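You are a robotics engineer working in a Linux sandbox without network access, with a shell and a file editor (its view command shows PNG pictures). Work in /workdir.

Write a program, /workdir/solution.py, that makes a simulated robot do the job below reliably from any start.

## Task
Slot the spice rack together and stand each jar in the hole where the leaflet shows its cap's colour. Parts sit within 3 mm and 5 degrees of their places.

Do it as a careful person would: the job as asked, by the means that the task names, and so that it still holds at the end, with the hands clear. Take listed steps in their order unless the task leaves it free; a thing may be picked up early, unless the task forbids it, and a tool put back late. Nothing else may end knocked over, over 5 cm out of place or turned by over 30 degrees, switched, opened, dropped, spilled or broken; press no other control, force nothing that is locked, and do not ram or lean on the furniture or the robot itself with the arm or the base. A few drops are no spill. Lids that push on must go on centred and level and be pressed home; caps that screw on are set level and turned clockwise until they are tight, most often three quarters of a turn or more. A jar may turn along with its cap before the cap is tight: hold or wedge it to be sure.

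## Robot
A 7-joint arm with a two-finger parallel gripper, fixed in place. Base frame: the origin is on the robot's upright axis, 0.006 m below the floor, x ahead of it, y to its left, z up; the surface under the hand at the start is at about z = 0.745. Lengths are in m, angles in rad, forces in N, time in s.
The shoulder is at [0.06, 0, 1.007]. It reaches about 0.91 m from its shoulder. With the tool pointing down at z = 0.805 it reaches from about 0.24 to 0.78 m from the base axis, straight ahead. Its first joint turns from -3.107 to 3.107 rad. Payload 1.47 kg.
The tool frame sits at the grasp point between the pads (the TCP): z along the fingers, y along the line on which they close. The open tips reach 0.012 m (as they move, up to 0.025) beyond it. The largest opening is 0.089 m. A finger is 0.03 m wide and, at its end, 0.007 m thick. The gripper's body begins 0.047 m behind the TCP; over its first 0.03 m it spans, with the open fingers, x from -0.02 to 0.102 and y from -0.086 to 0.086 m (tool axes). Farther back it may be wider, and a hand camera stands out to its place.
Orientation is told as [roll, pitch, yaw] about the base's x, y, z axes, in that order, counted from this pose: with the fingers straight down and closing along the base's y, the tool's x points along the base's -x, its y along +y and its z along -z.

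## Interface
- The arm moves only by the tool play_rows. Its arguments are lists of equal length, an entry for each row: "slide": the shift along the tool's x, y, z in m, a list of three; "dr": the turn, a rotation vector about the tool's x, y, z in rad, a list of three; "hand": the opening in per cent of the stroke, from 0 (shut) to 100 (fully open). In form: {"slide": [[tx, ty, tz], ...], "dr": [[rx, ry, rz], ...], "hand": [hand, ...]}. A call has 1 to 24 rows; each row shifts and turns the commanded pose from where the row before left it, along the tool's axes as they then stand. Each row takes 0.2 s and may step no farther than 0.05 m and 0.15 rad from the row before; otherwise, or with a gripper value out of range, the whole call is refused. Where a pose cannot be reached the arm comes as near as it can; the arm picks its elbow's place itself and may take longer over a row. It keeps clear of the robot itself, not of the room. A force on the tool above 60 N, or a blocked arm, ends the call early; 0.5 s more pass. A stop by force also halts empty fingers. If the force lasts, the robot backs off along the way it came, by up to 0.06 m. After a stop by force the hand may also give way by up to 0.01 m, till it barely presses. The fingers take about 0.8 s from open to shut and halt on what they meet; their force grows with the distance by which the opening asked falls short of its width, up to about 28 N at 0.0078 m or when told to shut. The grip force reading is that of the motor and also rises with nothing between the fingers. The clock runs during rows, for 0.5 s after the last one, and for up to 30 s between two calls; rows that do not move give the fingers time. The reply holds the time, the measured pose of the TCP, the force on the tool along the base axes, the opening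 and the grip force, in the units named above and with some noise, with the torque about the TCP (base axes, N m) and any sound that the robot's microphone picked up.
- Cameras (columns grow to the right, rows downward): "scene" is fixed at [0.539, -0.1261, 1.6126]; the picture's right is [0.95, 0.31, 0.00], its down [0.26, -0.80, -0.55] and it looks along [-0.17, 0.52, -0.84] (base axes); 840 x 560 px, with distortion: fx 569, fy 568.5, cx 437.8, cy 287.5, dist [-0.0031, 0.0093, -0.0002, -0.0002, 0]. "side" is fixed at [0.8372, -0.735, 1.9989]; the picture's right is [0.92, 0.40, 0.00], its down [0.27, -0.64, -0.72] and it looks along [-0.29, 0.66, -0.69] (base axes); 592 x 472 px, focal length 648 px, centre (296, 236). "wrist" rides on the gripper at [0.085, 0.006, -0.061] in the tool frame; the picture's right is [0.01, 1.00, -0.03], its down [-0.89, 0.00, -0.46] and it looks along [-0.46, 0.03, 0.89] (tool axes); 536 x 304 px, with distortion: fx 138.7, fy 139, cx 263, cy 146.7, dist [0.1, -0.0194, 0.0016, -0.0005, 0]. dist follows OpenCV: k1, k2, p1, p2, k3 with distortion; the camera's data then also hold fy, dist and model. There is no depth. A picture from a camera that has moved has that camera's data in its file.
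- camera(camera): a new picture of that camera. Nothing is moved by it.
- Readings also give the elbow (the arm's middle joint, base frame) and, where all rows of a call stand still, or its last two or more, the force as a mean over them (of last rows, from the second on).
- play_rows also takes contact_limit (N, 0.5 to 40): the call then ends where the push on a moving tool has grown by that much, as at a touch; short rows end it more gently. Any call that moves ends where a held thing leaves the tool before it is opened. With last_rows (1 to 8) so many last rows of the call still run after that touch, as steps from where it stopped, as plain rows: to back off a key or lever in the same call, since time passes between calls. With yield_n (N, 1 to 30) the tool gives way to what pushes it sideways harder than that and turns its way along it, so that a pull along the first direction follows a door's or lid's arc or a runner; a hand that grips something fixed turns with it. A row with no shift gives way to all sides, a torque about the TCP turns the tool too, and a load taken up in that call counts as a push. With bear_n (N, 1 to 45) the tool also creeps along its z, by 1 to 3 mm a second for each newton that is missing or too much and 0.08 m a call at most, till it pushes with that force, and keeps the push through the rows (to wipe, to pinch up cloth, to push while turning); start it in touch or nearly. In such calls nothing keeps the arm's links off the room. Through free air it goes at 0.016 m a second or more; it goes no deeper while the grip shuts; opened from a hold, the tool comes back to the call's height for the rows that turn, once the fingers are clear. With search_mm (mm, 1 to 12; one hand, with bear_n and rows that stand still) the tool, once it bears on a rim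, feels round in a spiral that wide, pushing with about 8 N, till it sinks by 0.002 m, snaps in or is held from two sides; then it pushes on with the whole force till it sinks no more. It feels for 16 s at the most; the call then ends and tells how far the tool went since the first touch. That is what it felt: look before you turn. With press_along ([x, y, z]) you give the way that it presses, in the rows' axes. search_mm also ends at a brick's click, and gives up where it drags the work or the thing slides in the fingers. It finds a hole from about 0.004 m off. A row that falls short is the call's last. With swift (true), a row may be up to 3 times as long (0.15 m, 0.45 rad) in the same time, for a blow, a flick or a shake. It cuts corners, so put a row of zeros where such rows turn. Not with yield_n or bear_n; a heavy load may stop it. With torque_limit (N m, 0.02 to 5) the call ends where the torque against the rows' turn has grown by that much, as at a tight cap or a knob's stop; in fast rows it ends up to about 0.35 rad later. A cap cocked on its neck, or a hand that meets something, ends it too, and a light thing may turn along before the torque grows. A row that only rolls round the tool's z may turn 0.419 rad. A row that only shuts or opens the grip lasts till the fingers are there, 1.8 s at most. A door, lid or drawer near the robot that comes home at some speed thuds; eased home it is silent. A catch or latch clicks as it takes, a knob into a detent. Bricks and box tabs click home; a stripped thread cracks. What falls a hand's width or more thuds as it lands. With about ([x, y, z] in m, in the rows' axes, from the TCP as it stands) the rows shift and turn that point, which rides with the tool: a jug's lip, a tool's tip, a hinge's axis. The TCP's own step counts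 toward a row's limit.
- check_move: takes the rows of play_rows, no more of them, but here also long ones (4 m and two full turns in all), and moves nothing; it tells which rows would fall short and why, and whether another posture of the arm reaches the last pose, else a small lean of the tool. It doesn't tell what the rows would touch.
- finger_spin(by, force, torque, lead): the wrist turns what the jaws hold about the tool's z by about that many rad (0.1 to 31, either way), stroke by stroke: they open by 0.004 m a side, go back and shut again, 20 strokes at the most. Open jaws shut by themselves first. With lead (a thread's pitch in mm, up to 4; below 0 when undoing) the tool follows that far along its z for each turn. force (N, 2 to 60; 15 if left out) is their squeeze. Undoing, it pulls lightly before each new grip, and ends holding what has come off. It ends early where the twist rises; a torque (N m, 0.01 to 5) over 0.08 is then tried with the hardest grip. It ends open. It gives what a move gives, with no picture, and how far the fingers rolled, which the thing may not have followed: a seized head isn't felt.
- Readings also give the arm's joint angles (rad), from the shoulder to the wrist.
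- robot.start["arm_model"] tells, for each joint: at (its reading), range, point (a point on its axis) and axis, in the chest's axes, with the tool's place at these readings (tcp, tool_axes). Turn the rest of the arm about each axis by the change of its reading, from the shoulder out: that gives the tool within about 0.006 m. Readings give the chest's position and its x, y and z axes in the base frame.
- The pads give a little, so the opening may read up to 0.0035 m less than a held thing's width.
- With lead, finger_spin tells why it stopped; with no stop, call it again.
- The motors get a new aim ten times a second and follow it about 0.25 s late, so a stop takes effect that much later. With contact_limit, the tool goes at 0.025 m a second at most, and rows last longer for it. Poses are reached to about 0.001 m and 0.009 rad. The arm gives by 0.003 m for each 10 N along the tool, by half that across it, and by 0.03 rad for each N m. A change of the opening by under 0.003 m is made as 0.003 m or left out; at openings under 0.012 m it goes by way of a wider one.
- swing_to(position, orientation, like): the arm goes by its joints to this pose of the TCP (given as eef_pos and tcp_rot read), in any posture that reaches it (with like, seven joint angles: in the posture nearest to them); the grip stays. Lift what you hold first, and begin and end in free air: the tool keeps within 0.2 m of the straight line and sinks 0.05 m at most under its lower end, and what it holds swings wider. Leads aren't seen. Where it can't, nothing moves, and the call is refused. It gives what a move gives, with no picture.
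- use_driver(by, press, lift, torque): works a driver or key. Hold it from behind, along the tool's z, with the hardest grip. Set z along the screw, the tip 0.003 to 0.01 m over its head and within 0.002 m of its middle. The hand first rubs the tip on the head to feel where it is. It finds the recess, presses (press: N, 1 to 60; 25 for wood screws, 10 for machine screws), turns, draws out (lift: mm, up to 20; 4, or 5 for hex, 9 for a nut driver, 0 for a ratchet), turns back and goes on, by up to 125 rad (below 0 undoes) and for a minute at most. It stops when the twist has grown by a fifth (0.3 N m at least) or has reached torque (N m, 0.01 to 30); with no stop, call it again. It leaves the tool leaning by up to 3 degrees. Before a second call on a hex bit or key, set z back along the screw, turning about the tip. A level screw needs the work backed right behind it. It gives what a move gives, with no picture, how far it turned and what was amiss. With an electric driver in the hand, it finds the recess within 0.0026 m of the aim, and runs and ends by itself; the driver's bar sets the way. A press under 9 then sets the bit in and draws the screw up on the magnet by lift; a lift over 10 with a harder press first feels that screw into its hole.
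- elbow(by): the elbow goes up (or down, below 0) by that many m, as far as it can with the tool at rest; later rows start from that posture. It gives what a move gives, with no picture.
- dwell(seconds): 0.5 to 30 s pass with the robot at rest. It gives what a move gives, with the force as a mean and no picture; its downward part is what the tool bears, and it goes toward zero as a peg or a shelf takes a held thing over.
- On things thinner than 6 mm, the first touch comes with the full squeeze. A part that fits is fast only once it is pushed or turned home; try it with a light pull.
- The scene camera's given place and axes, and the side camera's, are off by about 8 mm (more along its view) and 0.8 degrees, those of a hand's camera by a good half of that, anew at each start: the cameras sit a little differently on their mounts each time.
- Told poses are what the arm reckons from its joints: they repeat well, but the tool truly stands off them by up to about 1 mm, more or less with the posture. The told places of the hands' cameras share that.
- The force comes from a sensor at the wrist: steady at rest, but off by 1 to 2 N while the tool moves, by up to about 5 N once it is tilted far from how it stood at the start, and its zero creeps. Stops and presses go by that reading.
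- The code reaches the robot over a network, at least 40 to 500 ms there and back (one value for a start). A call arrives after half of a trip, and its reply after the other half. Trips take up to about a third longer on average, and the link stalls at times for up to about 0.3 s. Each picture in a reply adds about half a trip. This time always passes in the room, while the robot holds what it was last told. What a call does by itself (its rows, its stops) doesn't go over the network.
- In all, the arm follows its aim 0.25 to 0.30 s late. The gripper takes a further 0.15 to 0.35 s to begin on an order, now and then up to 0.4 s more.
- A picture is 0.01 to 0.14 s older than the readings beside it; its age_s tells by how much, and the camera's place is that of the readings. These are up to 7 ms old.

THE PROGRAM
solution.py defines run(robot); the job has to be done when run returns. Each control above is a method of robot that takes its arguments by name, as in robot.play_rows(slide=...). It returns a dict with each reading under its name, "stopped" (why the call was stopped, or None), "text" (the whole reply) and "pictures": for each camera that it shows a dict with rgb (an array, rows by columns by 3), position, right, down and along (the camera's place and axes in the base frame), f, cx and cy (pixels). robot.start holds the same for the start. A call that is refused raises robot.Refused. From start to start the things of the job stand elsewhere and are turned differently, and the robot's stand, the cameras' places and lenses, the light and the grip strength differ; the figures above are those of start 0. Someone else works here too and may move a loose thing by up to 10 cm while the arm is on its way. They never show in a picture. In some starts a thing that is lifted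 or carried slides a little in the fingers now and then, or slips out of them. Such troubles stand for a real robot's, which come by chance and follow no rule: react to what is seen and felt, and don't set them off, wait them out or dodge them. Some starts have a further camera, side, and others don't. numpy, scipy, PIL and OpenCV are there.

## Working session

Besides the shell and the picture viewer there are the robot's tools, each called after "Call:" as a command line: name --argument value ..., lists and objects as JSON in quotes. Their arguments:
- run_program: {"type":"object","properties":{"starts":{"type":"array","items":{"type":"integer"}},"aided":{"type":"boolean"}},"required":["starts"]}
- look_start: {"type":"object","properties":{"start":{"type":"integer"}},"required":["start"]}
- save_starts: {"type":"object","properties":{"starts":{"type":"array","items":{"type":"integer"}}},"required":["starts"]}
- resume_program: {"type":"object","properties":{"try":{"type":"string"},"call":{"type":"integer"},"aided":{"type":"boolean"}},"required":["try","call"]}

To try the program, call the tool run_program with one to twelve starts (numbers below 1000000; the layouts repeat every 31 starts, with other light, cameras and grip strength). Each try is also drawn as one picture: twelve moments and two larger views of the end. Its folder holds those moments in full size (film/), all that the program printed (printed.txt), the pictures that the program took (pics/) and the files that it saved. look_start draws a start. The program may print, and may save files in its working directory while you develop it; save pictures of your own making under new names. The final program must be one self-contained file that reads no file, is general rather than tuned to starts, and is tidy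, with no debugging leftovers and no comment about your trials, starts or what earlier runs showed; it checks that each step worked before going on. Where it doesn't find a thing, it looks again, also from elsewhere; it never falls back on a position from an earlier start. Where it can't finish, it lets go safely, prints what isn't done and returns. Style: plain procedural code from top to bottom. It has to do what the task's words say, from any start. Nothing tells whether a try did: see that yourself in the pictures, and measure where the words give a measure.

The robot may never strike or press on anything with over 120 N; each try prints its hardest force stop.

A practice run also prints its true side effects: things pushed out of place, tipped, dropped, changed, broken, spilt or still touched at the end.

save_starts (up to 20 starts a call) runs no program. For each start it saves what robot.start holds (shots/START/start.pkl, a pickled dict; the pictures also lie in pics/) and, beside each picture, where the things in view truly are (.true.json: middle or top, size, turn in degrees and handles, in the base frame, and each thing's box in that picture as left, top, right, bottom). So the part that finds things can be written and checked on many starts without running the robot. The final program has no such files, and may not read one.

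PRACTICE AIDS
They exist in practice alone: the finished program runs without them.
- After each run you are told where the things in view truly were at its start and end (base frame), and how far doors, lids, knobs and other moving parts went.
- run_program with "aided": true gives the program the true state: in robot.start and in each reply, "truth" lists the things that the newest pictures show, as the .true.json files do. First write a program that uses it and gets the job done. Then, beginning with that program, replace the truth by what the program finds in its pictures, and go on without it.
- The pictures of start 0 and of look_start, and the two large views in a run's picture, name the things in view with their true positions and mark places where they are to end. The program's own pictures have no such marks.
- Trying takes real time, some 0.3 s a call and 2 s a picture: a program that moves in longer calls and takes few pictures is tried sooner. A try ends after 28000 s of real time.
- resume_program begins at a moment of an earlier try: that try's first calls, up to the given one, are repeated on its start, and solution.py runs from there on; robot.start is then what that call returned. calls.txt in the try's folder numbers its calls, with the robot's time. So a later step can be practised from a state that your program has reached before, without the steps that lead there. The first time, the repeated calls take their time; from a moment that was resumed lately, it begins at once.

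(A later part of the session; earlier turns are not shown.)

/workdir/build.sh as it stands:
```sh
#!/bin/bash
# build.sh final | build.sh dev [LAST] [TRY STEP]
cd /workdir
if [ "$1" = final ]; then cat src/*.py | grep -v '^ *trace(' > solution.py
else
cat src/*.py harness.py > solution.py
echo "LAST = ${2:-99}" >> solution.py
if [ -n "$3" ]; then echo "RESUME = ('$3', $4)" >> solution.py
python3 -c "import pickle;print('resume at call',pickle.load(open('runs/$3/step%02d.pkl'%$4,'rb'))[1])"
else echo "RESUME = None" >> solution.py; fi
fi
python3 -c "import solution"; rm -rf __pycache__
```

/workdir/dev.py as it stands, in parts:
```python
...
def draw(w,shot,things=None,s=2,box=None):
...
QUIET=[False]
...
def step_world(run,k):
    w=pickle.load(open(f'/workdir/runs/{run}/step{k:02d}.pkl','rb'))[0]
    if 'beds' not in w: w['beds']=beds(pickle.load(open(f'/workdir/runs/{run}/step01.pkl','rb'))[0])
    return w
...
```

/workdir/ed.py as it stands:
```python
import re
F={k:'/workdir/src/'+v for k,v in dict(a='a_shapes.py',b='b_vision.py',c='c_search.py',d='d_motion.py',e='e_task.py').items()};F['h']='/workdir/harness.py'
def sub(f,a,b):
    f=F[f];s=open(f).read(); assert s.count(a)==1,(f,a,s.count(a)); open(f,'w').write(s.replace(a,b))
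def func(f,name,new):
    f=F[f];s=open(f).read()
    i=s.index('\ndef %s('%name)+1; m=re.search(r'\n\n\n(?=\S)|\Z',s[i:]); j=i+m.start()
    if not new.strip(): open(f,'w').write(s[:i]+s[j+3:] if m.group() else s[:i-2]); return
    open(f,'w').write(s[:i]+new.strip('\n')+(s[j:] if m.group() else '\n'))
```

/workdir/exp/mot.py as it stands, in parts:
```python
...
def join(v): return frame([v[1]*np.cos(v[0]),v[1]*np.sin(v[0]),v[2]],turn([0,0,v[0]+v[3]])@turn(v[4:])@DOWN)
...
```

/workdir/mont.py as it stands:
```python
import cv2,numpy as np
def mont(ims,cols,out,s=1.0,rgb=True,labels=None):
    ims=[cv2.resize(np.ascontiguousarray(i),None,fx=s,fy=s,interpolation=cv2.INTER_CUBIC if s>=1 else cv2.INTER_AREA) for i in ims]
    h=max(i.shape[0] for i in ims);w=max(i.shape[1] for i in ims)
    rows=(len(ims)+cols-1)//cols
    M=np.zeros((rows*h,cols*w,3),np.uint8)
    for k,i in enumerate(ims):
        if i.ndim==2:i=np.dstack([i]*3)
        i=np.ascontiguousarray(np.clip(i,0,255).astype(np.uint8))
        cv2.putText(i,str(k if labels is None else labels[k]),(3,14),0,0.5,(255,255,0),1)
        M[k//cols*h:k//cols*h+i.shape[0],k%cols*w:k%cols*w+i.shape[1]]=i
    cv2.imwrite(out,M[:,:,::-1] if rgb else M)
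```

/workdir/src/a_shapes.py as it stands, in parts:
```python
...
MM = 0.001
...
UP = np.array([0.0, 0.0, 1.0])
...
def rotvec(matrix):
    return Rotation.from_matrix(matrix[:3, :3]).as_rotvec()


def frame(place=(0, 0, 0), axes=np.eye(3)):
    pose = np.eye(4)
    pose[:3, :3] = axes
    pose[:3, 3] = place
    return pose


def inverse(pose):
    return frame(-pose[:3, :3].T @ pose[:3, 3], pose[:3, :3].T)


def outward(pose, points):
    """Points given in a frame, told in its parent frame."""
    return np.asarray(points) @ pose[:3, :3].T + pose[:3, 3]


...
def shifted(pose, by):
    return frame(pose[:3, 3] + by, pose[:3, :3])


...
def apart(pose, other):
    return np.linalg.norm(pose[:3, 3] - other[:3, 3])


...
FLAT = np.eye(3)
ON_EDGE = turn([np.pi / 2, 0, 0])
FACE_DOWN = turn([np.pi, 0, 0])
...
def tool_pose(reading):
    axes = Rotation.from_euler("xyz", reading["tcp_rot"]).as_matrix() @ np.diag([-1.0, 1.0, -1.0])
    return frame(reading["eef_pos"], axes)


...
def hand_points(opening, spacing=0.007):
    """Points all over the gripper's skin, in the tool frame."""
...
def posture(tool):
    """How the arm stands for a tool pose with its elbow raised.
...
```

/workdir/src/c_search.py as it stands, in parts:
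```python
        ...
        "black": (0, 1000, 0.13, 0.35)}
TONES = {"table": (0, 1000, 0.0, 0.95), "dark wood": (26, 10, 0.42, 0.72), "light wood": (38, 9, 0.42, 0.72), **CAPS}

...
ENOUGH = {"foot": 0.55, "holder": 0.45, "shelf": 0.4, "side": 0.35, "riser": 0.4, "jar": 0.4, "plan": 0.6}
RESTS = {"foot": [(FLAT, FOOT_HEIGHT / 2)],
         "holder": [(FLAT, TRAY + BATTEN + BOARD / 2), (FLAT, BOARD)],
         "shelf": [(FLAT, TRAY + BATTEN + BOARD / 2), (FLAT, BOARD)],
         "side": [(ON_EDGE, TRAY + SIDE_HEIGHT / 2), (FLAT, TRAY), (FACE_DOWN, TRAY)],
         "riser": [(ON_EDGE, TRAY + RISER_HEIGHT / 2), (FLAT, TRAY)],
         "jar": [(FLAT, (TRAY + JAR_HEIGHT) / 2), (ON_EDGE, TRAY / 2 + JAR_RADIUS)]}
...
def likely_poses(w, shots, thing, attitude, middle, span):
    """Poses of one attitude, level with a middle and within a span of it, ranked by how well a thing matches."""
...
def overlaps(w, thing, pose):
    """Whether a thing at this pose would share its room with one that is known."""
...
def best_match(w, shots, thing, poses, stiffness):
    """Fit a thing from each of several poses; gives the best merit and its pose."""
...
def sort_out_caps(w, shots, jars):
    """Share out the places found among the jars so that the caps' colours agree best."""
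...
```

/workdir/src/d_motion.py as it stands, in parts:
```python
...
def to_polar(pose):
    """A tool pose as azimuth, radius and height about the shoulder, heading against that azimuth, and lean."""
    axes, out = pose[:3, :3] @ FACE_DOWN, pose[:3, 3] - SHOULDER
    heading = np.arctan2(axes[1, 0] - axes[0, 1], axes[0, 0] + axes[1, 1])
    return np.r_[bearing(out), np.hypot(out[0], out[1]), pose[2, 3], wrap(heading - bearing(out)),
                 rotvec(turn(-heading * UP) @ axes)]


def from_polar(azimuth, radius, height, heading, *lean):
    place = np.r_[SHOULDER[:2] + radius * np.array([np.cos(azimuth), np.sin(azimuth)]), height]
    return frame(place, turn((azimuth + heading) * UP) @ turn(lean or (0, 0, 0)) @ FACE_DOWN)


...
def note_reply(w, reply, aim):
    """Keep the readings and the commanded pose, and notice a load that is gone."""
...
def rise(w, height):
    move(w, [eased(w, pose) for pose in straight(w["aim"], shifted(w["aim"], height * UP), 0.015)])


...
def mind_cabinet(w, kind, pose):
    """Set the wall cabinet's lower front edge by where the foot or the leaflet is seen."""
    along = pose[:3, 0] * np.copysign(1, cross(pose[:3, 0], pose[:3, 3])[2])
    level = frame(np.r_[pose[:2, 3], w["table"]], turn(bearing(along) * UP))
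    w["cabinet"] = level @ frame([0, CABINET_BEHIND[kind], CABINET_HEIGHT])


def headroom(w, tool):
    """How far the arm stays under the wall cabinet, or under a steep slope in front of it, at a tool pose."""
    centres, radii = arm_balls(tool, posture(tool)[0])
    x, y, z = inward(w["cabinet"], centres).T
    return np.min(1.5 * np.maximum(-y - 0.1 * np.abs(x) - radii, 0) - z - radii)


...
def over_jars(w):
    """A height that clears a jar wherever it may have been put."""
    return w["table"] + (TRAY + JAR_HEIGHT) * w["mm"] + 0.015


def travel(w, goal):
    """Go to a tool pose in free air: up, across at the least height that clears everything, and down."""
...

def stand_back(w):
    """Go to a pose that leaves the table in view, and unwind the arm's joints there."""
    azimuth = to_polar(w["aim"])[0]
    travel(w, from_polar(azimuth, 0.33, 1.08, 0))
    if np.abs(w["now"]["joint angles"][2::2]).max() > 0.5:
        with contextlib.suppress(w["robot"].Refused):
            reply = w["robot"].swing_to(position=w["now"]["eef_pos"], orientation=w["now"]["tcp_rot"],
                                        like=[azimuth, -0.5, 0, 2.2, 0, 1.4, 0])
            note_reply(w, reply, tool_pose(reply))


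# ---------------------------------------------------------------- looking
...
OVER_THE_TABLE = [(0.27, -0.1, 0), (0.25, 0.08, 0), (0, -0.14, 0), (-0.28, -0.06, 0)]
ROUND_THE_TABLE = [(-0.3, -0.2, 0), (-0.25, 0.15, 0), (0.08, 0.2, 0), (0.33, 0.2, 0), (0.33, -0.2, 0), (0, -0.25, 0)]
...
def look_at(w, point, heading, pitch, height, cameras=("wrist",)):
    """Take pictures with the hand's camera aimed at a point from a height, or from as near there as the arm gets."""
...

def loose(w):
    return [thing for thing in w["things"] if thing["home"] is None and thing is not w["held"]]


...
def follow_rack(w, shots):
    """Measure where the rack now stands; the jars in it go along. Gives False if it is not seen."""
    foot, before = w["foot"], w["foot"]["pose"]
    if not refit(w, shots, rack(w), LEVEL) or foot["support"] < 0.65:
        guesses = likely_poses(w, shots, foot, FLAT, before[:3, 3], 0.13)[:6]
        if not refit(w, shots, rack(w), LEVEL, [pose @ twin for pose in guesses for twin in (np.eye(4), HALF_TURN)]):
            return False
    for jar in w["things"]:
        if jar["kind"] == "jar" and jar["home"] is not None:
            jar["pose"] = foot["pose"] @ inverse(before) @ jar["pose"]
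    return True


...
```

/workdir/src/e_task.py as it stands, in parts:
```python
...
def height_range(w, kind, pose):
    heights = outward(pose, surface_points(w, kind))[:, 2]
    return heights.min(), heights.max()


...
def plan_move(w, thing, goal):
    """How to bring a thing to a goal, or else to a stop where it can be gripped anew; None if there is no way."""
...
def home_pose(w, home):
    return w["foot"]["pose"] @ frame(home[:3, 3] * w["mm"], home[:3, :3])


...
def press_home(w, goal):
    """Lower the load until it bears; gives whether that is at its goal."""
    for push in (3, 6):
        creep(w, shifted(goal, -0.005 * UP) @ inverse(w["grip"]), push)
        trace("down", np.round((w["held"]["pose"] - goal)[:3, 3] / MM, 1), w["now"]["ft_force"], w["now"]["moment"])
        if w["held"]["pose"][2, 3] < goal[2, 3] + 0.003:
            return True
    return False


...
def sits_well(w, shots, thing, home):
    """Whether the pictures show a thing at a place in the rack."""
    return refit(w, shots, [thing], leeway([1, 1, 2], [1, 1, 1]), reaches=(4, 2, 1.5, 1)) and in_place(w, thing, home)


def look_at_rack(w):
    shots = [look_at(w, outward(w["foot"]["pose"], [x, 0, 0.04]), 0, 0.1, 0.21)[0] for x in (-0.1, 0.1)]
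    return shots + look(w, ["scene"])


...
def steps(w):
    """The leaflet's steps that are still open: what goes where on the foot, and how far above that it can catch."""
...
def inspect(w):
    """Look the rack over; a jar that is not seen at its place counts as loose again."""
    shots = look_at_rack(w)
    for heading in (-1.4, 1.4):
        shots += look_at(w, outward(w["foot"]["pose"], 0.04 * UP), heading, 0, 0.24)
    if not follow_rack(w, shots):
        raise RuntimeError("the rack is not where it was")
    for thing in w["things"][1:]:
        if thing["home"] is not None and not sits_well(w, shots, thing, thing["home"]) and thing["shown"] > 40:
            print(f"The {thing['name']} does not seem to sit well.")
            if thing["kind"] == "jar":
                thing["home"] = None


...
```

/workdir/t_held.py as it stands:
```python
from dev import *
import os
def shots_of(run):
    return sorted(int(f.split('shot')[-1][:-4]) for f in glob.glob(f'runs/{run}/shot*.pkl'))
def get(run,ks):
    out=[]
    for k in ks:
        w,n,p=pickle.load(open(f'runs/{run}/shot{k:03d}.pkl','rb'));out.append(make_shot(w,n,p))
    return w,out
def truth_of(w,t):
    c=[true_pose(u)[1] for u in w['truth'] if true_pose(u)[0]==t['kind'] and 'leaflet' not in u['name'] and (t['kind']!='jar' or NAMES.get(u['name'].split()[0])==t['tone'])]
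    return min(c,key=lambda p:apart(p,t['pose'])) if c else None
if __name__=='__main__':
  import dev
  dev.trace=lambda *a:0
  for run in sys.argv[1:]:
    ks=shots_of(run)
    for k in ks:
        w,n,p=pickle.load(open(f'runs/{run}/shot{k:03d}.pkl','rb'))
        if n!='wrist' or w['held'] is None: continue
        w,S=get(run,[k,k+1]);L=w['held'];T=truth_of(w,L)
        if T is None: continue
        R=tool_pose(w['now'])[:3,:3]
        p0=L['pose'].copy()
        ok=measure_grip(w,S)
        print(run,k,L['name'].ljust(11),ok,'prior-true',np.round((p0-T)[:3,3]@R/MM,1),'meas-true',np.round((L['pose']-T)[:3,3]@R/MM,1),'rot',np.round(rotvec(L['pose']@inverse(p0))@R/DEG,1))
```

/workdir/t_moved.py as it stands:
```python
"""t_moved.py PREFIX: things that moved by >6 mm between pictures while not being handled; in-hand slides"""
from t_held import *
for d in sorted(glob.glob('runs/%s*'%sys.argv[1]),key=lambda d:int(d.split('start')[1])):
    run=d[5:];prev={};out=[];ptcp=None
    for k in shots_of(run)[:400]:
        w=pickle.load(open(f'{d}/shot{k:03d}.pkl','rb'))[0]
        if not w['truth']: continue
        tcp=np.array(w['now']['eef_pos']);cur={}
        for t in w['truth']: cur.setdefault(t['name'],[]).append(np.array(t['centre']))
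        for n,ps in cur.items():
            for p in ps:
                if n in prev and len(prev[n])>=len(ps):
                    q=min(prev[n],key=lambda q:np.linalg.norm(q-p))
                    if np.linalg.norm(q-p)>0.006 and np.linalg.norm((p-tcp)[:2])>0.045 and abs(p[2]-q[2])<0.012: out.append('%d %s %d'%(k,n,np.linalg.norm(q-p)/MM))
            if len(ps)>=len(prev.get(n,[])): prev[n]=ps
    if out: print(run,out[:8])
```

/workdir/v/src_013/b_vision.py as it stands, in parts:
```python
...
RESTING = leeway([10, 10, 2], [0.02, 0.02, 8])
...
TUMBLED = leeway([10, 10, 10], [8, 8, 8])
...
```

View /workdir/v/a.png

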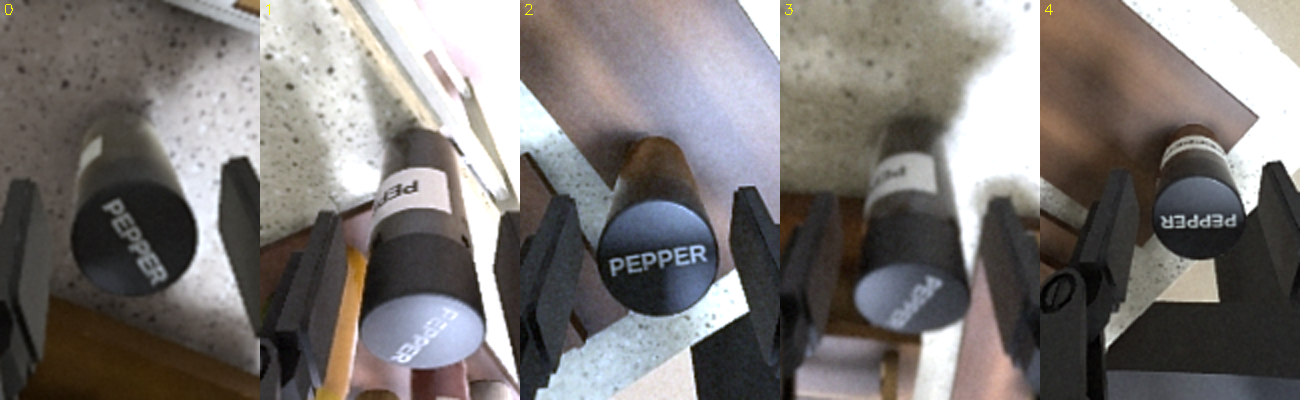

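```bash
cd /workdir && cat > /tmp/e.py <<'E'
import sys;sys.path.insert(0,'/workdir')
from ed import *
func('c','search','''
def match_at_rest(w, shots, thing, rest, middle, span, count):
    """The best merit and pose among some likely places of a thing that rests in one way."""
    attitude, height = rest
    poses = likely_poses(w, shots, thing, attitude, np.r_[middle[:2], w["table"] + height * w["mm"]], span)
    poses = [pose for pose in poses if not overlaps(w, thing, pose)][:count]
    if thing["kind"] == "jar" and attitude is ON_EDGE:
        poses = [pose @ frame(z * UP, way) for pose in poses for way in (FLAT, FACE_DOWN) for z in (-0.01, 0, 0.01)]
    return best_match(w, shots, thing, poses, RESTING if rest is RESTS[thing["kind"]][0] else TUMBLED)


def search(w, shots, things, middle, span):
    """Find those of the things whose places are unknown, the plain cases first."""
    for demand, rests, count in [(1.35, 1, 3), (1.35, 3, 6), (1.0, 3, 8)]:
        for thing in things:
            if thing["pose"] is None:
                matches = [match_at_rest(w, shots, thing, rest, middle, span, count)
                           for rest in RESTS[thing["kind"]][:rests]]
                found, pose = max(matches, key=lambda match: match[0])
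                thing["pose"] = pose if found > demand * ENOUGH[thing["kind"]] else None
        sort_out_caps(w, shots, [thing for thing in things if thing["kind"] == "jar"])
''')
func('d','stand_back','''
def stand_back(w):
    """Go to a pose that leaves the table in view, and unwind the arm's joints there."""
    azimuth = to_polar(w["aim"])[0]
    travel(w, from_polar(azimuth, 0.33, 1.08, 0))
    if np.abs(w["now"]["joint angles"][2::2]).max() > 0.5:
        with contextlib.suppress(w["robot"].Refused):
            reply = w["robot"].swing_to(position=w["now"]["eef_pos"], orientation=w["now"]["tcp_rot"],
                                        like=[azimuth, -0.5, 0, 2.2, 0, 1.4, 0])
            note_reply(w, reply, tool_pose(reply))
''')
sub('e','''        if w["held"]["pose"][2, 3] < goal[2, 3] + 0.003:''','''        if w["held"]["pose"][2, 3] < goal[2, 3] + (0.007 if w["held"]["kind"] == "jar" else 0.004):''')
sub('e','''    for thing in w["things"][1:]:
        if thing["home"] is not None and not sits_well(w, shots, thing, thing["home"]) and thing["shown"] > 40:
            print(f"The {thing['name']} does not seem to sit well.")
            if thing["kind"] == "jar":
                thing["home"] = None
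''','''    for jar in racked_jars(w):
        if not sits_well(w, shots, jar, jar["home"]) and jar["shown"] > 40:
            print(f"The {jar['name']} does not seem to sit well.")
            jar["home"] = None
''')
sub('d','''def loose(w):''','''def racked_jars(w):
    return [thing for thing in w["things"] if thing["home"] is not None and thing["kind"] == "jar"]


def loose(w):''')
sub('d','''    for jar in w["things"]:
        if jar["kind"] == "jar" and jar["home"] is not None:
            jar["pose"] = foot["pose"] @ inverse(before) @ jar["pose"]
''','''    for jar in racked_jars(w):
        jar["pose"] = foot["pose"] @ inverse(before) @ jar["pose"]
''')
sub('c','"table": (0, 1000, 0.0, 0.95), ','')
E
python3 /tmp/e.py; cat > t_sim.py <<'E'
"""t_sim.py PREFIX : kinematic dry run of every step (plan + travels) from saved worlds"""
from t_held import *
import dev
from multiprocessing import Pool
QUIET[0]=True
def one(d):
    run=d[5:];out=[];ranks=[];stat=dict(head=1,lean=0,bend=1)
    def mv(w,poses):
        for p in poses: stat['head']=min(stat['head'],headroom(w,p));stat['bend']=min(stat['bend'],posture(p)[2])
        w['aim']=poses[-1]
    dev.move=mv
    w=step_world(run,1);mind_cabinet(w,'leaflet',w['leaflet']['pose']);w['now']['joint angles']=[0]*7;t0=time.time()
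    for name,home,depths in steps(w):
        for n in range(3):
            try:
                plans=[plan_move(w,t,home_pose(w,home)) for t in loose(w) if t['name']==name]
                p=max(filter(None,plans),key=lambda p:(p['direct'],to_polar(p['take'])[1]),default=None)
                if p is None: raise RuntimeError('no plan')
                t=p['thing'];ranks.append('%d%s'%(p['rank'],'' if p['direct'] else 'S')+('(%.0f/%.0f)'%(p['gap']/MM,p['there']/MM) if min(p['gap'],p['there'])<0.002 else ''))
                tips=outward(p['take'],hand_points(p['width']))[:,2].min()
                w['now']['gripper_width']=p['width']+p['slack']
                travel(w,shifted(p['take'],(max(height_range(w,t['kind'],t['pose'])[1]+0.025,over_jars(w))-tips)*UP))
                w['aim']=p['take'];w['held']=t;w['grip']=p['grip'];w['now']['gripper_width']=p['width'];rise(w,0.04)
                g=shifted(p['leave'],(depths[0]*w['mm']+0.03)*UP);travel(w,g)
                if apart(g,w['aim'])>0.002 or np.linalg.norm(rotvec(g@inverse(w['aim'])))>0.01: out.append(name+' hover eased')
                w['aim']=p['leave'];t['pose']=p['leave']@p['grip'];w['held']=None;rise(w,0.07)
                if p['direct']:
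                    t['home']=home;dev.look=lambda *a:[0]
                    look_at_rack(w);break
            except RuntimeError as e: out.append(name+': '+str(e));w['held']=None;break
    for tour in (OVER_THE_TABLE,ROUND_THE_TABLE):
        for pt in outward(w['foot']['pose'],tour):
            try: look_at(w,pt,0,0.25,0.32)
            except RuntimeError as e: out.append('tour '+str(e))
    return run,' '.join(ranks),'head %.0f bend %.2f %.0fs'%(stat['head']/MM,stat['bend'],time.time()-t0),out
if __name__=='__main__':
    for r in Pool(2).imap(one,sorted(glob.glob('runs/%s*'%sys.argv[1]))): print(*r,flush=True)
E
OMP_NUM_THREADS=1 OPENBLAS_NUM_THREADS=1 timeout 570 python3 t_sim.py "01[23]"
```

```text
012_start3 2 0 1 0 0 0 3 3 3 0 0 3 3 3 3 3 head 1 bend 0.21 23s []
012_start6 0 0 0 0 0(7/0) 3 11S 7 0 3 0 0 3 2 2 2 1 head 8 bend 0.40 48s []
013_start0 0 0 0 0 0 0 0 0 0 0 6 2 2 1 head 0 bend 0.28 27s ['shelf: no plan', 'holder: no plan']
013_start1 0 0 0 0 0(6/1) 0 0 0 0 0 0 0 2 2 2 3 head 2 bend 0.49 26s []
013_start10 0 0 1 0 0(10/2) 0 14S 7 0 0 0 0 5 6 6 6 3 head 0 bend 0.12 52s []
013_start11 0 0 1 0 0(9/1) 0 0 0 0 0 0 0 6 6 6 5 head 1 bend 0.12 27s []
013_start14 0 0 0 0 0(7/1) 0 0 0 0 0 0 0 2 2 2 2 head 0 bend 0.45 26s []
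013_start15 0 0 1 0 0 0 0 0 3 0 0 0 3 3 3 0 head 0 bend 0.22 24s []
013_start4 0 0 0 0 0(4/1) 0 0 0 0 0 0 0 2 2 2 2 head 0 bend 0.42 26s []
013_start5 0 0 0 0 0(8/1) 0 0 0 0 0 0 0 3(11/0) 3(12/0) 2 2 head 0 bend 0.31 24s []
013_start7 0 0 0 0 0(4/1) 0 0 1 0 0 0 3 2 2 2 2 head 0 bend 0.29 27s []
013_start8 0 0 1 0 0 0 0 0 0 0 0 0 3 3 3 3 head 1 bend 0.20 25s []
013_start9 0 0 0 0 0(2/1) 0 0 0 3 0 0 3 2 2 2 2 head 1 bend 0.40 24s []
```

```bash
cd /workdir && ./build.sh dev
```

```text
(no output)
```

Call:
run_program --starts '[0,7,15]' --aided true

```text
start 0: the program ran to its end; ended at 721 s after 376 calls; force stops 0; side effects: none; picture: runs/014_start0/film.png
truly, at the start (base frame, m): spice rack foot middle [0.363, 0.431, 0.754], turned -33.0 degrees; stepped side middle [0.149, 0.483, 0.802], turned 140.0 degrees; jar holder middle [0.227, 0.288, 0.763], turned -58.0 degrees; stepped side middle [0.238, 0.589, 0.802], turned 140.0 degrees; jar holder middle [0.151, 0.575, 0.763], turned -137.0 degrees; riser board middle [0.277, 0.354, 0.781], turned 140.0 degrees; step shelf middle [0.09, 0.619, 0.763], turned -133.0 degrees; pepper jar middle [0.512, 0.482, 0.785], turned 39.0 degrees; chilli jar middle [0.467, 0.048, 0.785], turned -75.0 degrees; cumin jar middle [0.447, 0.135, 0.793], turned 73.0 degrees; turmeric jar middle [0.431, 0.24, 0.793], turned -87.0 degrees; ginger jar middle [0.476, 0.211, 0.793], turned 127.0 degrees; paprika jar middle [0.668, 0.288, 0.785], turned -24.0 degrees; garlic jar middle [0.505, 0.327, 0.793], turned -47.0 degrees; salt jar middle [0.396, 0.199, 0.793], turned -2.0 degrees; basil jar middle [0.341, 0.112, 0.785], turned 62.0 degrees
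truly, at the end (base frame, m): spice rack foot middle [0.365, 0.435, 0.754], turned -33.0 degrees; stepped side middle [0.27, 0.496, 0.8], turned -33.0 degrees; jar holder middle [0.383, 0.463, 0.839], turned 147.0 degrees; stepped side middle [0.46, 0.374, 0.8], turned -33.0 degrees; jar holder middle [0.347, 0.408, 0.791], turned 147.0 degrees; riser board middle [0.372, 0.447, 0.779], turned 147.0 degrees; step shelf middle [0.383, 0.463, 0.811], turned 147.0 degrees; pepper jar middle [0.312, 0.508, 0.853], turned 134.0 degrees; chilli jar middle [0.348, 0.486, 0.853], turned -118.0 degrees; cumin jar middle [0.384, 0.463, 0.853], turned 27.0 degrees; turmeric jar middle [0.418, 0.44, 0.853], turned -125.0 degrees; ginger jar middle [0.453, 0.417, 0.853], turned 69.0 degrees; paprika jar middle [0.278, 0.452, 0.801], turned 43.0 degrees; garlic jar middle [0.312, 0.429, 0.801], turned 37.0 degrees; salt jar middle [0.348, 0.407, 0.801], turned -31.0 degrees; basil jar middle [0.382, 0.385, 0.801], turned 163.0 degrees
The rack is built and each jar stands in its hole.

start 7: the program ran to its end; ended at 839 s after 460 calls; force stops 0; side effects: none; picture: runs/014_start7/film.png
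truly, at the start (base frame, m): spice rack foot middle [0.262, 0.476, 0.752], turned -33.0 degrees; stepped side middle [-0.011, 0.481, 0.802], turned 138.0 degrees; jar holder middle [-0.055, 0.623, 0.761], turned -131.0 degrees; stepped side middle [0.101, 0.591, 0.802], turned 141.0 degrees; jar holder middle [0.005, 0.572, 0.761], turned -134.0 degrees; riser board middle [0.203, 0.365, 0.78], turned 137.0 degrees; step shelf middle [0.16, 0.32, 0.761], turned -45.0 degrees; sumac jar middle [0.482, 0.401, 0.792], turned -114.0 degrees; chilli jar middle [0.274, 0.139, 0.784], turned -169.0 degrees; cumin jar middle [0.369, 0.576, 0.784], turned -162.0 degrees; garlic jar middle [0.345, 0.244, 0.792], turned -147.0 degrees; ginger jar middle [0.371, 0.3, 0.792], turned 155.0 degrees; paprika jar middle [0.593, 0.496, 0.784], turned -31.0 degrees; salt jar middle [0.422, 0.362, 0.792], turned 113.0 degrees; pepper jar middle [0.439, 0.256, 0.792], turned -71.0 degrees; basil jar middle [0.333, 0.113, 0.784], turned -50.0 degrees
truly, at the end (base frame, m): spice rack foot middle [0.262, 0.48, 0.752], turned -33.0 degrees; stepped side middle [0.36, 0.417, 0.8], turned -33.0 degrees; jar holder middle [0.243, 0.452, 0.79], turned -33.0 degrees; stepped side middle [0.164, 0.545, 0.8], turned -33.0 degrees; jar holder middle [0.281, 0.509, 0.84], turned -33.0 degrees; riser board middle [0.271, 0.494, 0.778], turned 147.0 degrees; step shelf middle [0.282, 0.51, 0.811], turned -33.0 degrees; sumac jar middle [0.209, 0.556, 0.855], turned -32.0 degrees; chilli jar middle [0.246, 0.532, 0.855], turned -43.0 degrees; cumin jar middle [0.282, 0.508, 0.855], turned -78.0 degrees; garlic jar middle [0.318, 0.485, 0.855], turned 145.0 degrees; ginger jar middle [0.354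, 0.462, 0.855], turned 87.0 degrees; paprika jar middle [0.17, 0.498, 0.801], turned 0.0 degrees; salt jar middle [0.206, 0.476, 0.801], turned -170.0 degrees; pepper jar middle [0.242, 0.452, 0.801], turned 18.0 degrees; basil jar middle [0.281, 0.429, 0.801], turned 41.0 degrees
Looking again: the black jar does not sit well.
The rack is built and each jar stands in its hole.

start 15: the program ran to its end; ended at 958 s after 428 calls; force stops 0; side effects: none; picture: runs/014_start15/film.png
truly, at the start (base frame, m): spice rack foot middle [0.497, 0.167, 0.749], turned -86.0 degrees; stepped side middle [0.317, 0.335, 0.806], turned 94.0 degrees; jar holder middle [0.282, 0.146, 0.76], turned 105.0 degrees; stepped side middle [0.478, 0.345, 0.806], turned 94.0 degrees; jar holder middle [0.396, 0.406, 0.76], turned -176.0 degrees; riser board middle [0.371, 0.134, 0.782], turned 99.0 degrees; step shelf middle [0.389, 0.49, 0.76], turned 6.0 degrees; sumac jar middle [0.639, 0.124, 0.786], turned 57.0 degrees; chilli jar middle [0.594, -0.093, 0.793], turned -75.0 degrees; cumin jar middle [0.755, -0.083, 0.786], turned 55.0 degrees; garlic jar middle [0.462, -0.049, 0.793], turned -2.0 degrees; ginger jar middle [0.408, -0.103, 0.793], turned -107.0 degrees; paprika jar middle [0.382, -0.029, 0.793], turned -109.0 degrees; salt jar middle [0.461, -0.103, 0.793], turned 14.0 degrees; pepper jar middle [0.521, -0.159, 0.786], turned 92.0 degrees; basil jar middle [0.319, -0.192, 0.786], turned -59.0 degrees
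truly, at the end (base frame, m): spice rack foot middle [0.501, 0.166, 0.749], turned -86.0 degrees; stepped side middle [0.509, 0.035, 0.804], turned -87.0 degrees; jar holder middle [0.54, 0.169, 0.849], turned 94.0 degrees; stepped side middle [0.493, 0.298, 0.804], turned -87.0 degrees; jar holder middle [0.463, 0.164, 0.793], turned -86.0 degrees; riser board middle [0.518, 0.168, 0.779], turned 94.0 degrees; step shelf middle [0.539, 0.169, 0.816], turned 94.0 degrees; sumac jar middle [0.535, 0.264, 0.865], turned -81.0 degrees; chilli jar middle [0.536, 0.217, 0.865], turned 10.0 degrees; cumin jar middle [0.542, 0.168, 0.865], turned 158.0 degrees; garlic jar middle [0.544, 0.12, 0.865], turned 157.0 degrees; ginger jar middle [0.546, 0.073, 0.865], turned -12.0 degrees; paprika jar middle [0.457, 0.261, 0.805], turned 27.0 degrees; salt jar middle [0.461, 0.212, 0.805], turned 95.0 degrees; pepper jar middle [0.464, 0.165, 0.805], turned -8.0 degrees; basil jar middle [0.467, 0.116, 0.805], turned -80.0 degrees
Looking again: the riser has slipped out of the fingers.
Looking again: the purple jar has slipped out of the fingers.
Trying again: the arm did not get where it was sent (stopped in row 2: the held thing left the tool; the commanded pose is now the measured one).
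The rack is built and each jar stands in its hole.
```

```bash
cd /workdir; python3 summ.py 014 14; python3 t_moved.py 014; sed -n '/STEP 3 /,/STEP 4/p;/STEP 7/,/STEP 8/p' runs/014_start15/trace.txt | grep -v "refit\|elbow\|  now" | cut -c1-170; sed -n '/STEP 14/,/STEP 15/p' runs/014_start7/trace.txt | grep -v "elbow\|  now" | cut -c1-150 | awk 'NR<12 || !/peck False/'
```

```text
014_start0 scale 0.92 worst 1.7 riser of 15 pecks [0, 0, 0, 0, 1, 0, 0, 0, 0, 0, 0, 0, 0, 0, 0, 0] ['[376] END real 760 cpu 119']
014_start7 scale 0.96 worst 2.0 green jar of 15 pecks [0, 0, 0, 0, 0, 1, 0, 0, 0, 0, 0, 0, 0, 20, 0, 0] ['[460] END real 923 cpu 115']
   s14 [376] SETBACK the black jar does not sit well
014_start15 scale 1.08 worst 2.8 purple jar of 15 pecks [0, 0, 0, 0, 1, 0, 0, 0, 0, 0, 0, 0, 0, 0, 0, 0] ['[428] END real 954 cpu 118']
   s3 [94] STOPPED stopped in row 5: the held thing left the tool; the commanded pose is now the measured one
   s3 [94] SETBACK the riser has slipped out of the fingers
   s7 [212] STOPPED stopped in row 5: the held thing left the tool; the commanded pose is now the measured one
   s7 [212] SETBACK the purple jar has slipped out of the fingers
   s7 [213] STOPPED stopped in row 2: the held thing left the tool; the commanded pose is now the measured one
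   s7 [214] SETBACK free_hands the arm did not get where it was sent (stopped in row 2: the held thing left the tool; the commanded pose
[86] STEP 3 riser real 229 cpu 56 sim 228 [0.454, 0.03, -0.279, 2.15, 0.003, 0.867, 0.024]
[86] plan riser direct rank 1 gap 11.6 there 11.6 slack 0.02 take [ 0.41  0.34  0.81  1.33 -0.   -0.  ] leave [ 0.35  0.49  0.81  1.28 -0.    0.  ]
[93] gripped 0.0064 0.0065 [-0.3, 0.1, 0.0] [0.1, 0.0, 0.03]
[94] STOPPED stopped in row 5: the held thing left the tool; the commanded pose is now the measured one
[94] SETBACK the riser has slipped out of the fingers
[105] match riser [0.93 0.78 0.71]
[105] plan riser direct rank 2 gap 11.6 there 11.6 slack 0.02 take [ 0.32  0.33  0.81  1.41 -0.    0.  ] leave [ 0.29  0.48  0.81  1.34 -0.    0.  ]
[112] gripped 0.0064 0.0065 [-0.7, -0.1, 0.3] [-0.25, -0.13, 0.0]
[118] peck True [[-0.1, -0.6, 7.5], [-0.3, -0.0, 15.4]] [0.0, -0.1, -0.9] [0.01, -0.02, 0.0]
[120] peck True [[0.2, -0.2, 4.1], [0.2, 0.4, 8.0]] [-0.2, 0.0, -0.8] [-0.01, -0.04, 0.01]
[121] down [-0.4  0.8  1. ] [0.0, -0.2, -1.2] [0.02, -0.03, 0.0]
[129] sits riser [-0.7 -0.3 -0.1] [0.7 0.1 0.2]
[129] STEP 4 shelf real 305 cpu 61 sim 321 [0.792, 0.037, -0.623, 2.15, 0.023, 0.86, 0.014]
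[204] STEP 7 purple jar real 450 cpu 69 sim 474 [0.761, 0.044, -0.593, 2.143, 0.028, 0.86, 0.003]
[204] plan purple jar direct rank 0 gap 12.0 there 12.0 slack 0.02 take [ 0.21  0.59  0.82 -0.02 -0.   -0.  ] leave [ 0.51  0.54  0.9  -0.1  -0.    0.  ]
[211] gripped 0.0406 0.0392 [-0.5, 0.2, -0.2] [-0.01, -0.1, 0.01]
[212] STOPPED stopped in row 5: the held thing left the tool; the commanded pose is now the measured one
[212] SETBACK the purple jar has slipped out of the fingers
[213] STOPPED stopped in row 2: the held thing left the tool; the commanded pose is now the measured one
[214] SETBACK free_hands the arm did not get where it was sent (stopped in row 2: the held thing left the tool; the commanded pose is now the measured one)
[227] match purple jar [0.12 0.16 0.13]
[227] match purple jar [0.12 0.16 0.13 0.02 0.1  0.11]
[227] match purple jar [0.52 0.77 0.34 0.04 0.06 0.06 0.28 0.44 0.3  0.11 0.19 0.18 0.27 0.15 0.05 0.12 0.1  0.11 0.32 0.18 0.01 0.18 0.12 0.1  0.   0.   0.01 0.01 0.01 0
[227] plan purple jar direct rank 7 gap 1.7 there 11.2 slack 0.008 take [ 0.29  0.6   0.77  1.38  0.19 -0.78] leave [ 0.49  0.55  0.89 -0.95 -0.    0.79]
[234] gone? purple jar 0.28 64
[235] gripped 0.0403 0.0392 [-0.5, 0.2, -0.3] [0.08, -0.06, -0.02]
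[242] peck True [[0.4, 0.7, 28.2], [0.7, 0.5, 21.7]] [-0.8, 0.2, -1.7] [0.01, -0.08, -0.01]
[243] down [0.3 0.  0.6] [-0.8, 0.0, -0.5] [0.05, -0.04, -0.01]
[247] sits purple jar [-0.2  0.5 -0.2] [ 0.1  0.5 -0. ]
[247] STEP 8 orange jar real 551 cpu 84 sim 578 [0.279, 0.834, -0.054, 0.887, 0.56, 2.011, 0.773]
[306] STEP 14 black jar real 600 cpu 81 sim 567 [0.853, 0.148, 0.435, 2.004, -0.08, 1.011, -0.71]
[306] plan black jar direct rank 2 gap 12.0 there 2.9 slack 0.02 take [ 0.59  0.46  0.84 -0.11 -0.    0.  ] leave [ 1.18  0.49  0.85  0.86 -0.   -0.  
[309] refit black jar 1.42 [72] [-0.3  0.6  0. ] [-0.  0.  0.]
[313] gripped 0.0356 0.0349 [0.0, 0.6, 1.2] [-0.13, -0.02, -0.03]
[317] refit black jar 1.37 [93] [-0.5  0.1 -0.1] [ 0.   1.3 -0. ]
[317] refit black jar 1.59 [107] [-8.3  0.2 -6.6] [-0.1 -7.5  0. ]
[317] refit black jar 1.65 [103] [-5.9  0.2 -4.7] [-0.1 -4.6  0. ]
[317] refit foot 1.42 [215, 67, 38, 9, 250, 418, 109] [-0.1 -0.  -0. ] [ 0. -0.  0.]
[319] peck False [[-0.2, 0.8, 35.4], [-0.3, 0.8, 21.8]] [-0.1, 0.7, 1.1] [-0.09, -0.02, -0.02]
[321] peck False [[-0.8, 0.1, 35.4], [-0.9, 0.0, 21.8]] [-0.2, 0.8, 1.3] [-0.08, -0.06, -0.02]
[323] peck False [[0.0, -0.8, 35.2], [-0.1, -0.9, 21.6]] [-0.4, 0.9, 1.4] [-0.08, -0.05, -0.03]
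[339] peck True [[1.7, -0.8, 30.3], [1.7, -0.8, 20.7]] [-0.4, 0.9, 0.2] [-0.16, -0.09, -0.01]
[340] down [ 0.4  0.3 10.5] [-0.2, 0.6, 1.2] [-0.11, -0.04, -0.03]
[341] down [ 0.5  0.6 10.5] [-0.3, 0.8, 1.4] [-0.09, -0.05, -0.02]
[344] refit black jar 1.61 [107] [1.7 0.1 1.3] [-0.   2.9 -0. ]
[344] refit foot 1.46 [214, 72, 40, 7, 230, 453, 110] [-0.8  1.2  0. ] [ 0.  -0.  -0.1]
[366] peck True [[1.1, -0.8, 27.2], [1.2, -0.7, 23.4]] [-0.5, 0.4, 0.2] [-0.08, -0.1, -0.02]
[367] down [ 0.4  0.3 -3.3] [-0.7, 0.0, 0.6] [-0.05, -0.12, -0.02]
[371] refit foot 1.4 [214, 69, 38, 14, 240, 433, 151] [-0.3  0.9 -0. ] [ 0. -0. -0.]
[371] refit black jar 1.51 [77] [ 0.1 -0.1 -2.5] [-0.4  0.   0. ]
[371] sits black jar [ 2.4 -1.5 -5.7] [ 0.5 -0.2  0. ]
[376] refit foot 1.52 [300, 124, 88, 28, 623, 861, 224] [-0.1 -0.  -0. ] [ 0. -0. -0.]
[376] refit black jar 1.3 [152] [ 0.5 -0.4  0.1] [ 0.  -0.3 -0. ]
[376] sits black jar [ 2.2 -0.8 -5.6] [ 0.6  0.  -0. ]
[376] SETBACK the black jar does not sit well
[390] refit foot 1.48 [522, 139, 150, 30, 817, 878, 401] [ 0.2  0.  -0. ] [-0. -0.  0.]
[390] refit yellow jar 2.16 [205] [0.2 0.1 0.1] [ 0. -0. -0.]
[390] refit green jar 2.01 [86] [ 0.   0.1 -0. ] [-0. -0. -0.]
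[390] refit black jar 1.24 [169] [ 0.4  1.7 -0.3] [ 0.  -0.   0.1]
[390] sits black jar [ 0.8 -2.  -5.9] [ 0.6  0.  -0. ]
[390] plan black jar direct rank 6 gap 6.1 there 4.3 slack 0.008 take [ 1.17  0.48  0.83  1.05 -0.01 -0.79] leave [ 1.17  0.48  0.84  1.04 -0.   -0.79
[393] refit black jar 1.36 [24] [ 2.7 -1.9 -0. ] [-0.  0. -0.]
[397] gripped 0.0364 0.0349 [-1.1, 0.6, 1.2] [-0.16, -0.16, -0.1]
[401] refit black jar 1.43 [18] [-0.4 -0.2  3.4] [0.1 0.3 0. ]
[401] refit foot 1.17 [169, 62, 18, 11, 128, 224, 71] [ 0.1 -0.4 -0. ] [-0. -0. -0.]
[403] peck True [[0.4, 1.2, 23.9], [-0.8, -2.2, 26.3]] [-1.2, 0.4, 0.7] [-0.17, -0.22, -0.13]
[404] down [-0.4  0.3 -2.4] [-1.1, 0.5, 1.3] [-0.11, -0.2, -0.13]
[408] refit foot 1.17 [192, 63, 18, 11, 115, 271, 71] [ 0.1 -0.1  0. ] [ 0.  -0.  -0.1]
[408] refit black jar 1.32 [24] [ 0.1  0.  -0.2] [-0.   0.1  0. ]
[408] sits black jar [-0.6  0.2 -2.6] [ 0.1 -0.1  0. ]
[408] STEP 15 green jar real 813 cpu 96 sim 737 [0.75, 0.052, 0.152, 2.316, 1.082, 0.881, -2.084]
```

```bash
cd /workdir && cat > t_x.py <<'E'
from t_held import *
run='014_start7';ims=[]
for k in (308,311,316,343,370):
    w,S=get(run,[k,k+1]);t=[t for t in w['things'] if t['name']=='black jar'][0];T=truth_of(w,t);R=tool_pose(w['now'])[:3,:3]
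    print(k,np.round((t['pose']-T)[:3,3]@R/MM,1),[u['tilt'] for u in w['truth'] if 'pepper' in u['name']])
    if k in(308,316,370):
        S[0]['image']=S[0]['image']; im=draw(w,S[0],[t],3,(190,90,350,290)); ims.append((255*(im/255)**0.6).astype(np.uint8))
mont(ims,3,'v/a.png',1)
E
python3 t_x.py
```

```text
308 [-0.1  0.7  1.4] [0]
311 [-0.5  1.2  1.4] [0]
316 [-0.6  0.6  1.7] [0]
343 [-6.8  0.2  6.2] [4]
370 [-4.2  0.2  3.4] [0]
```

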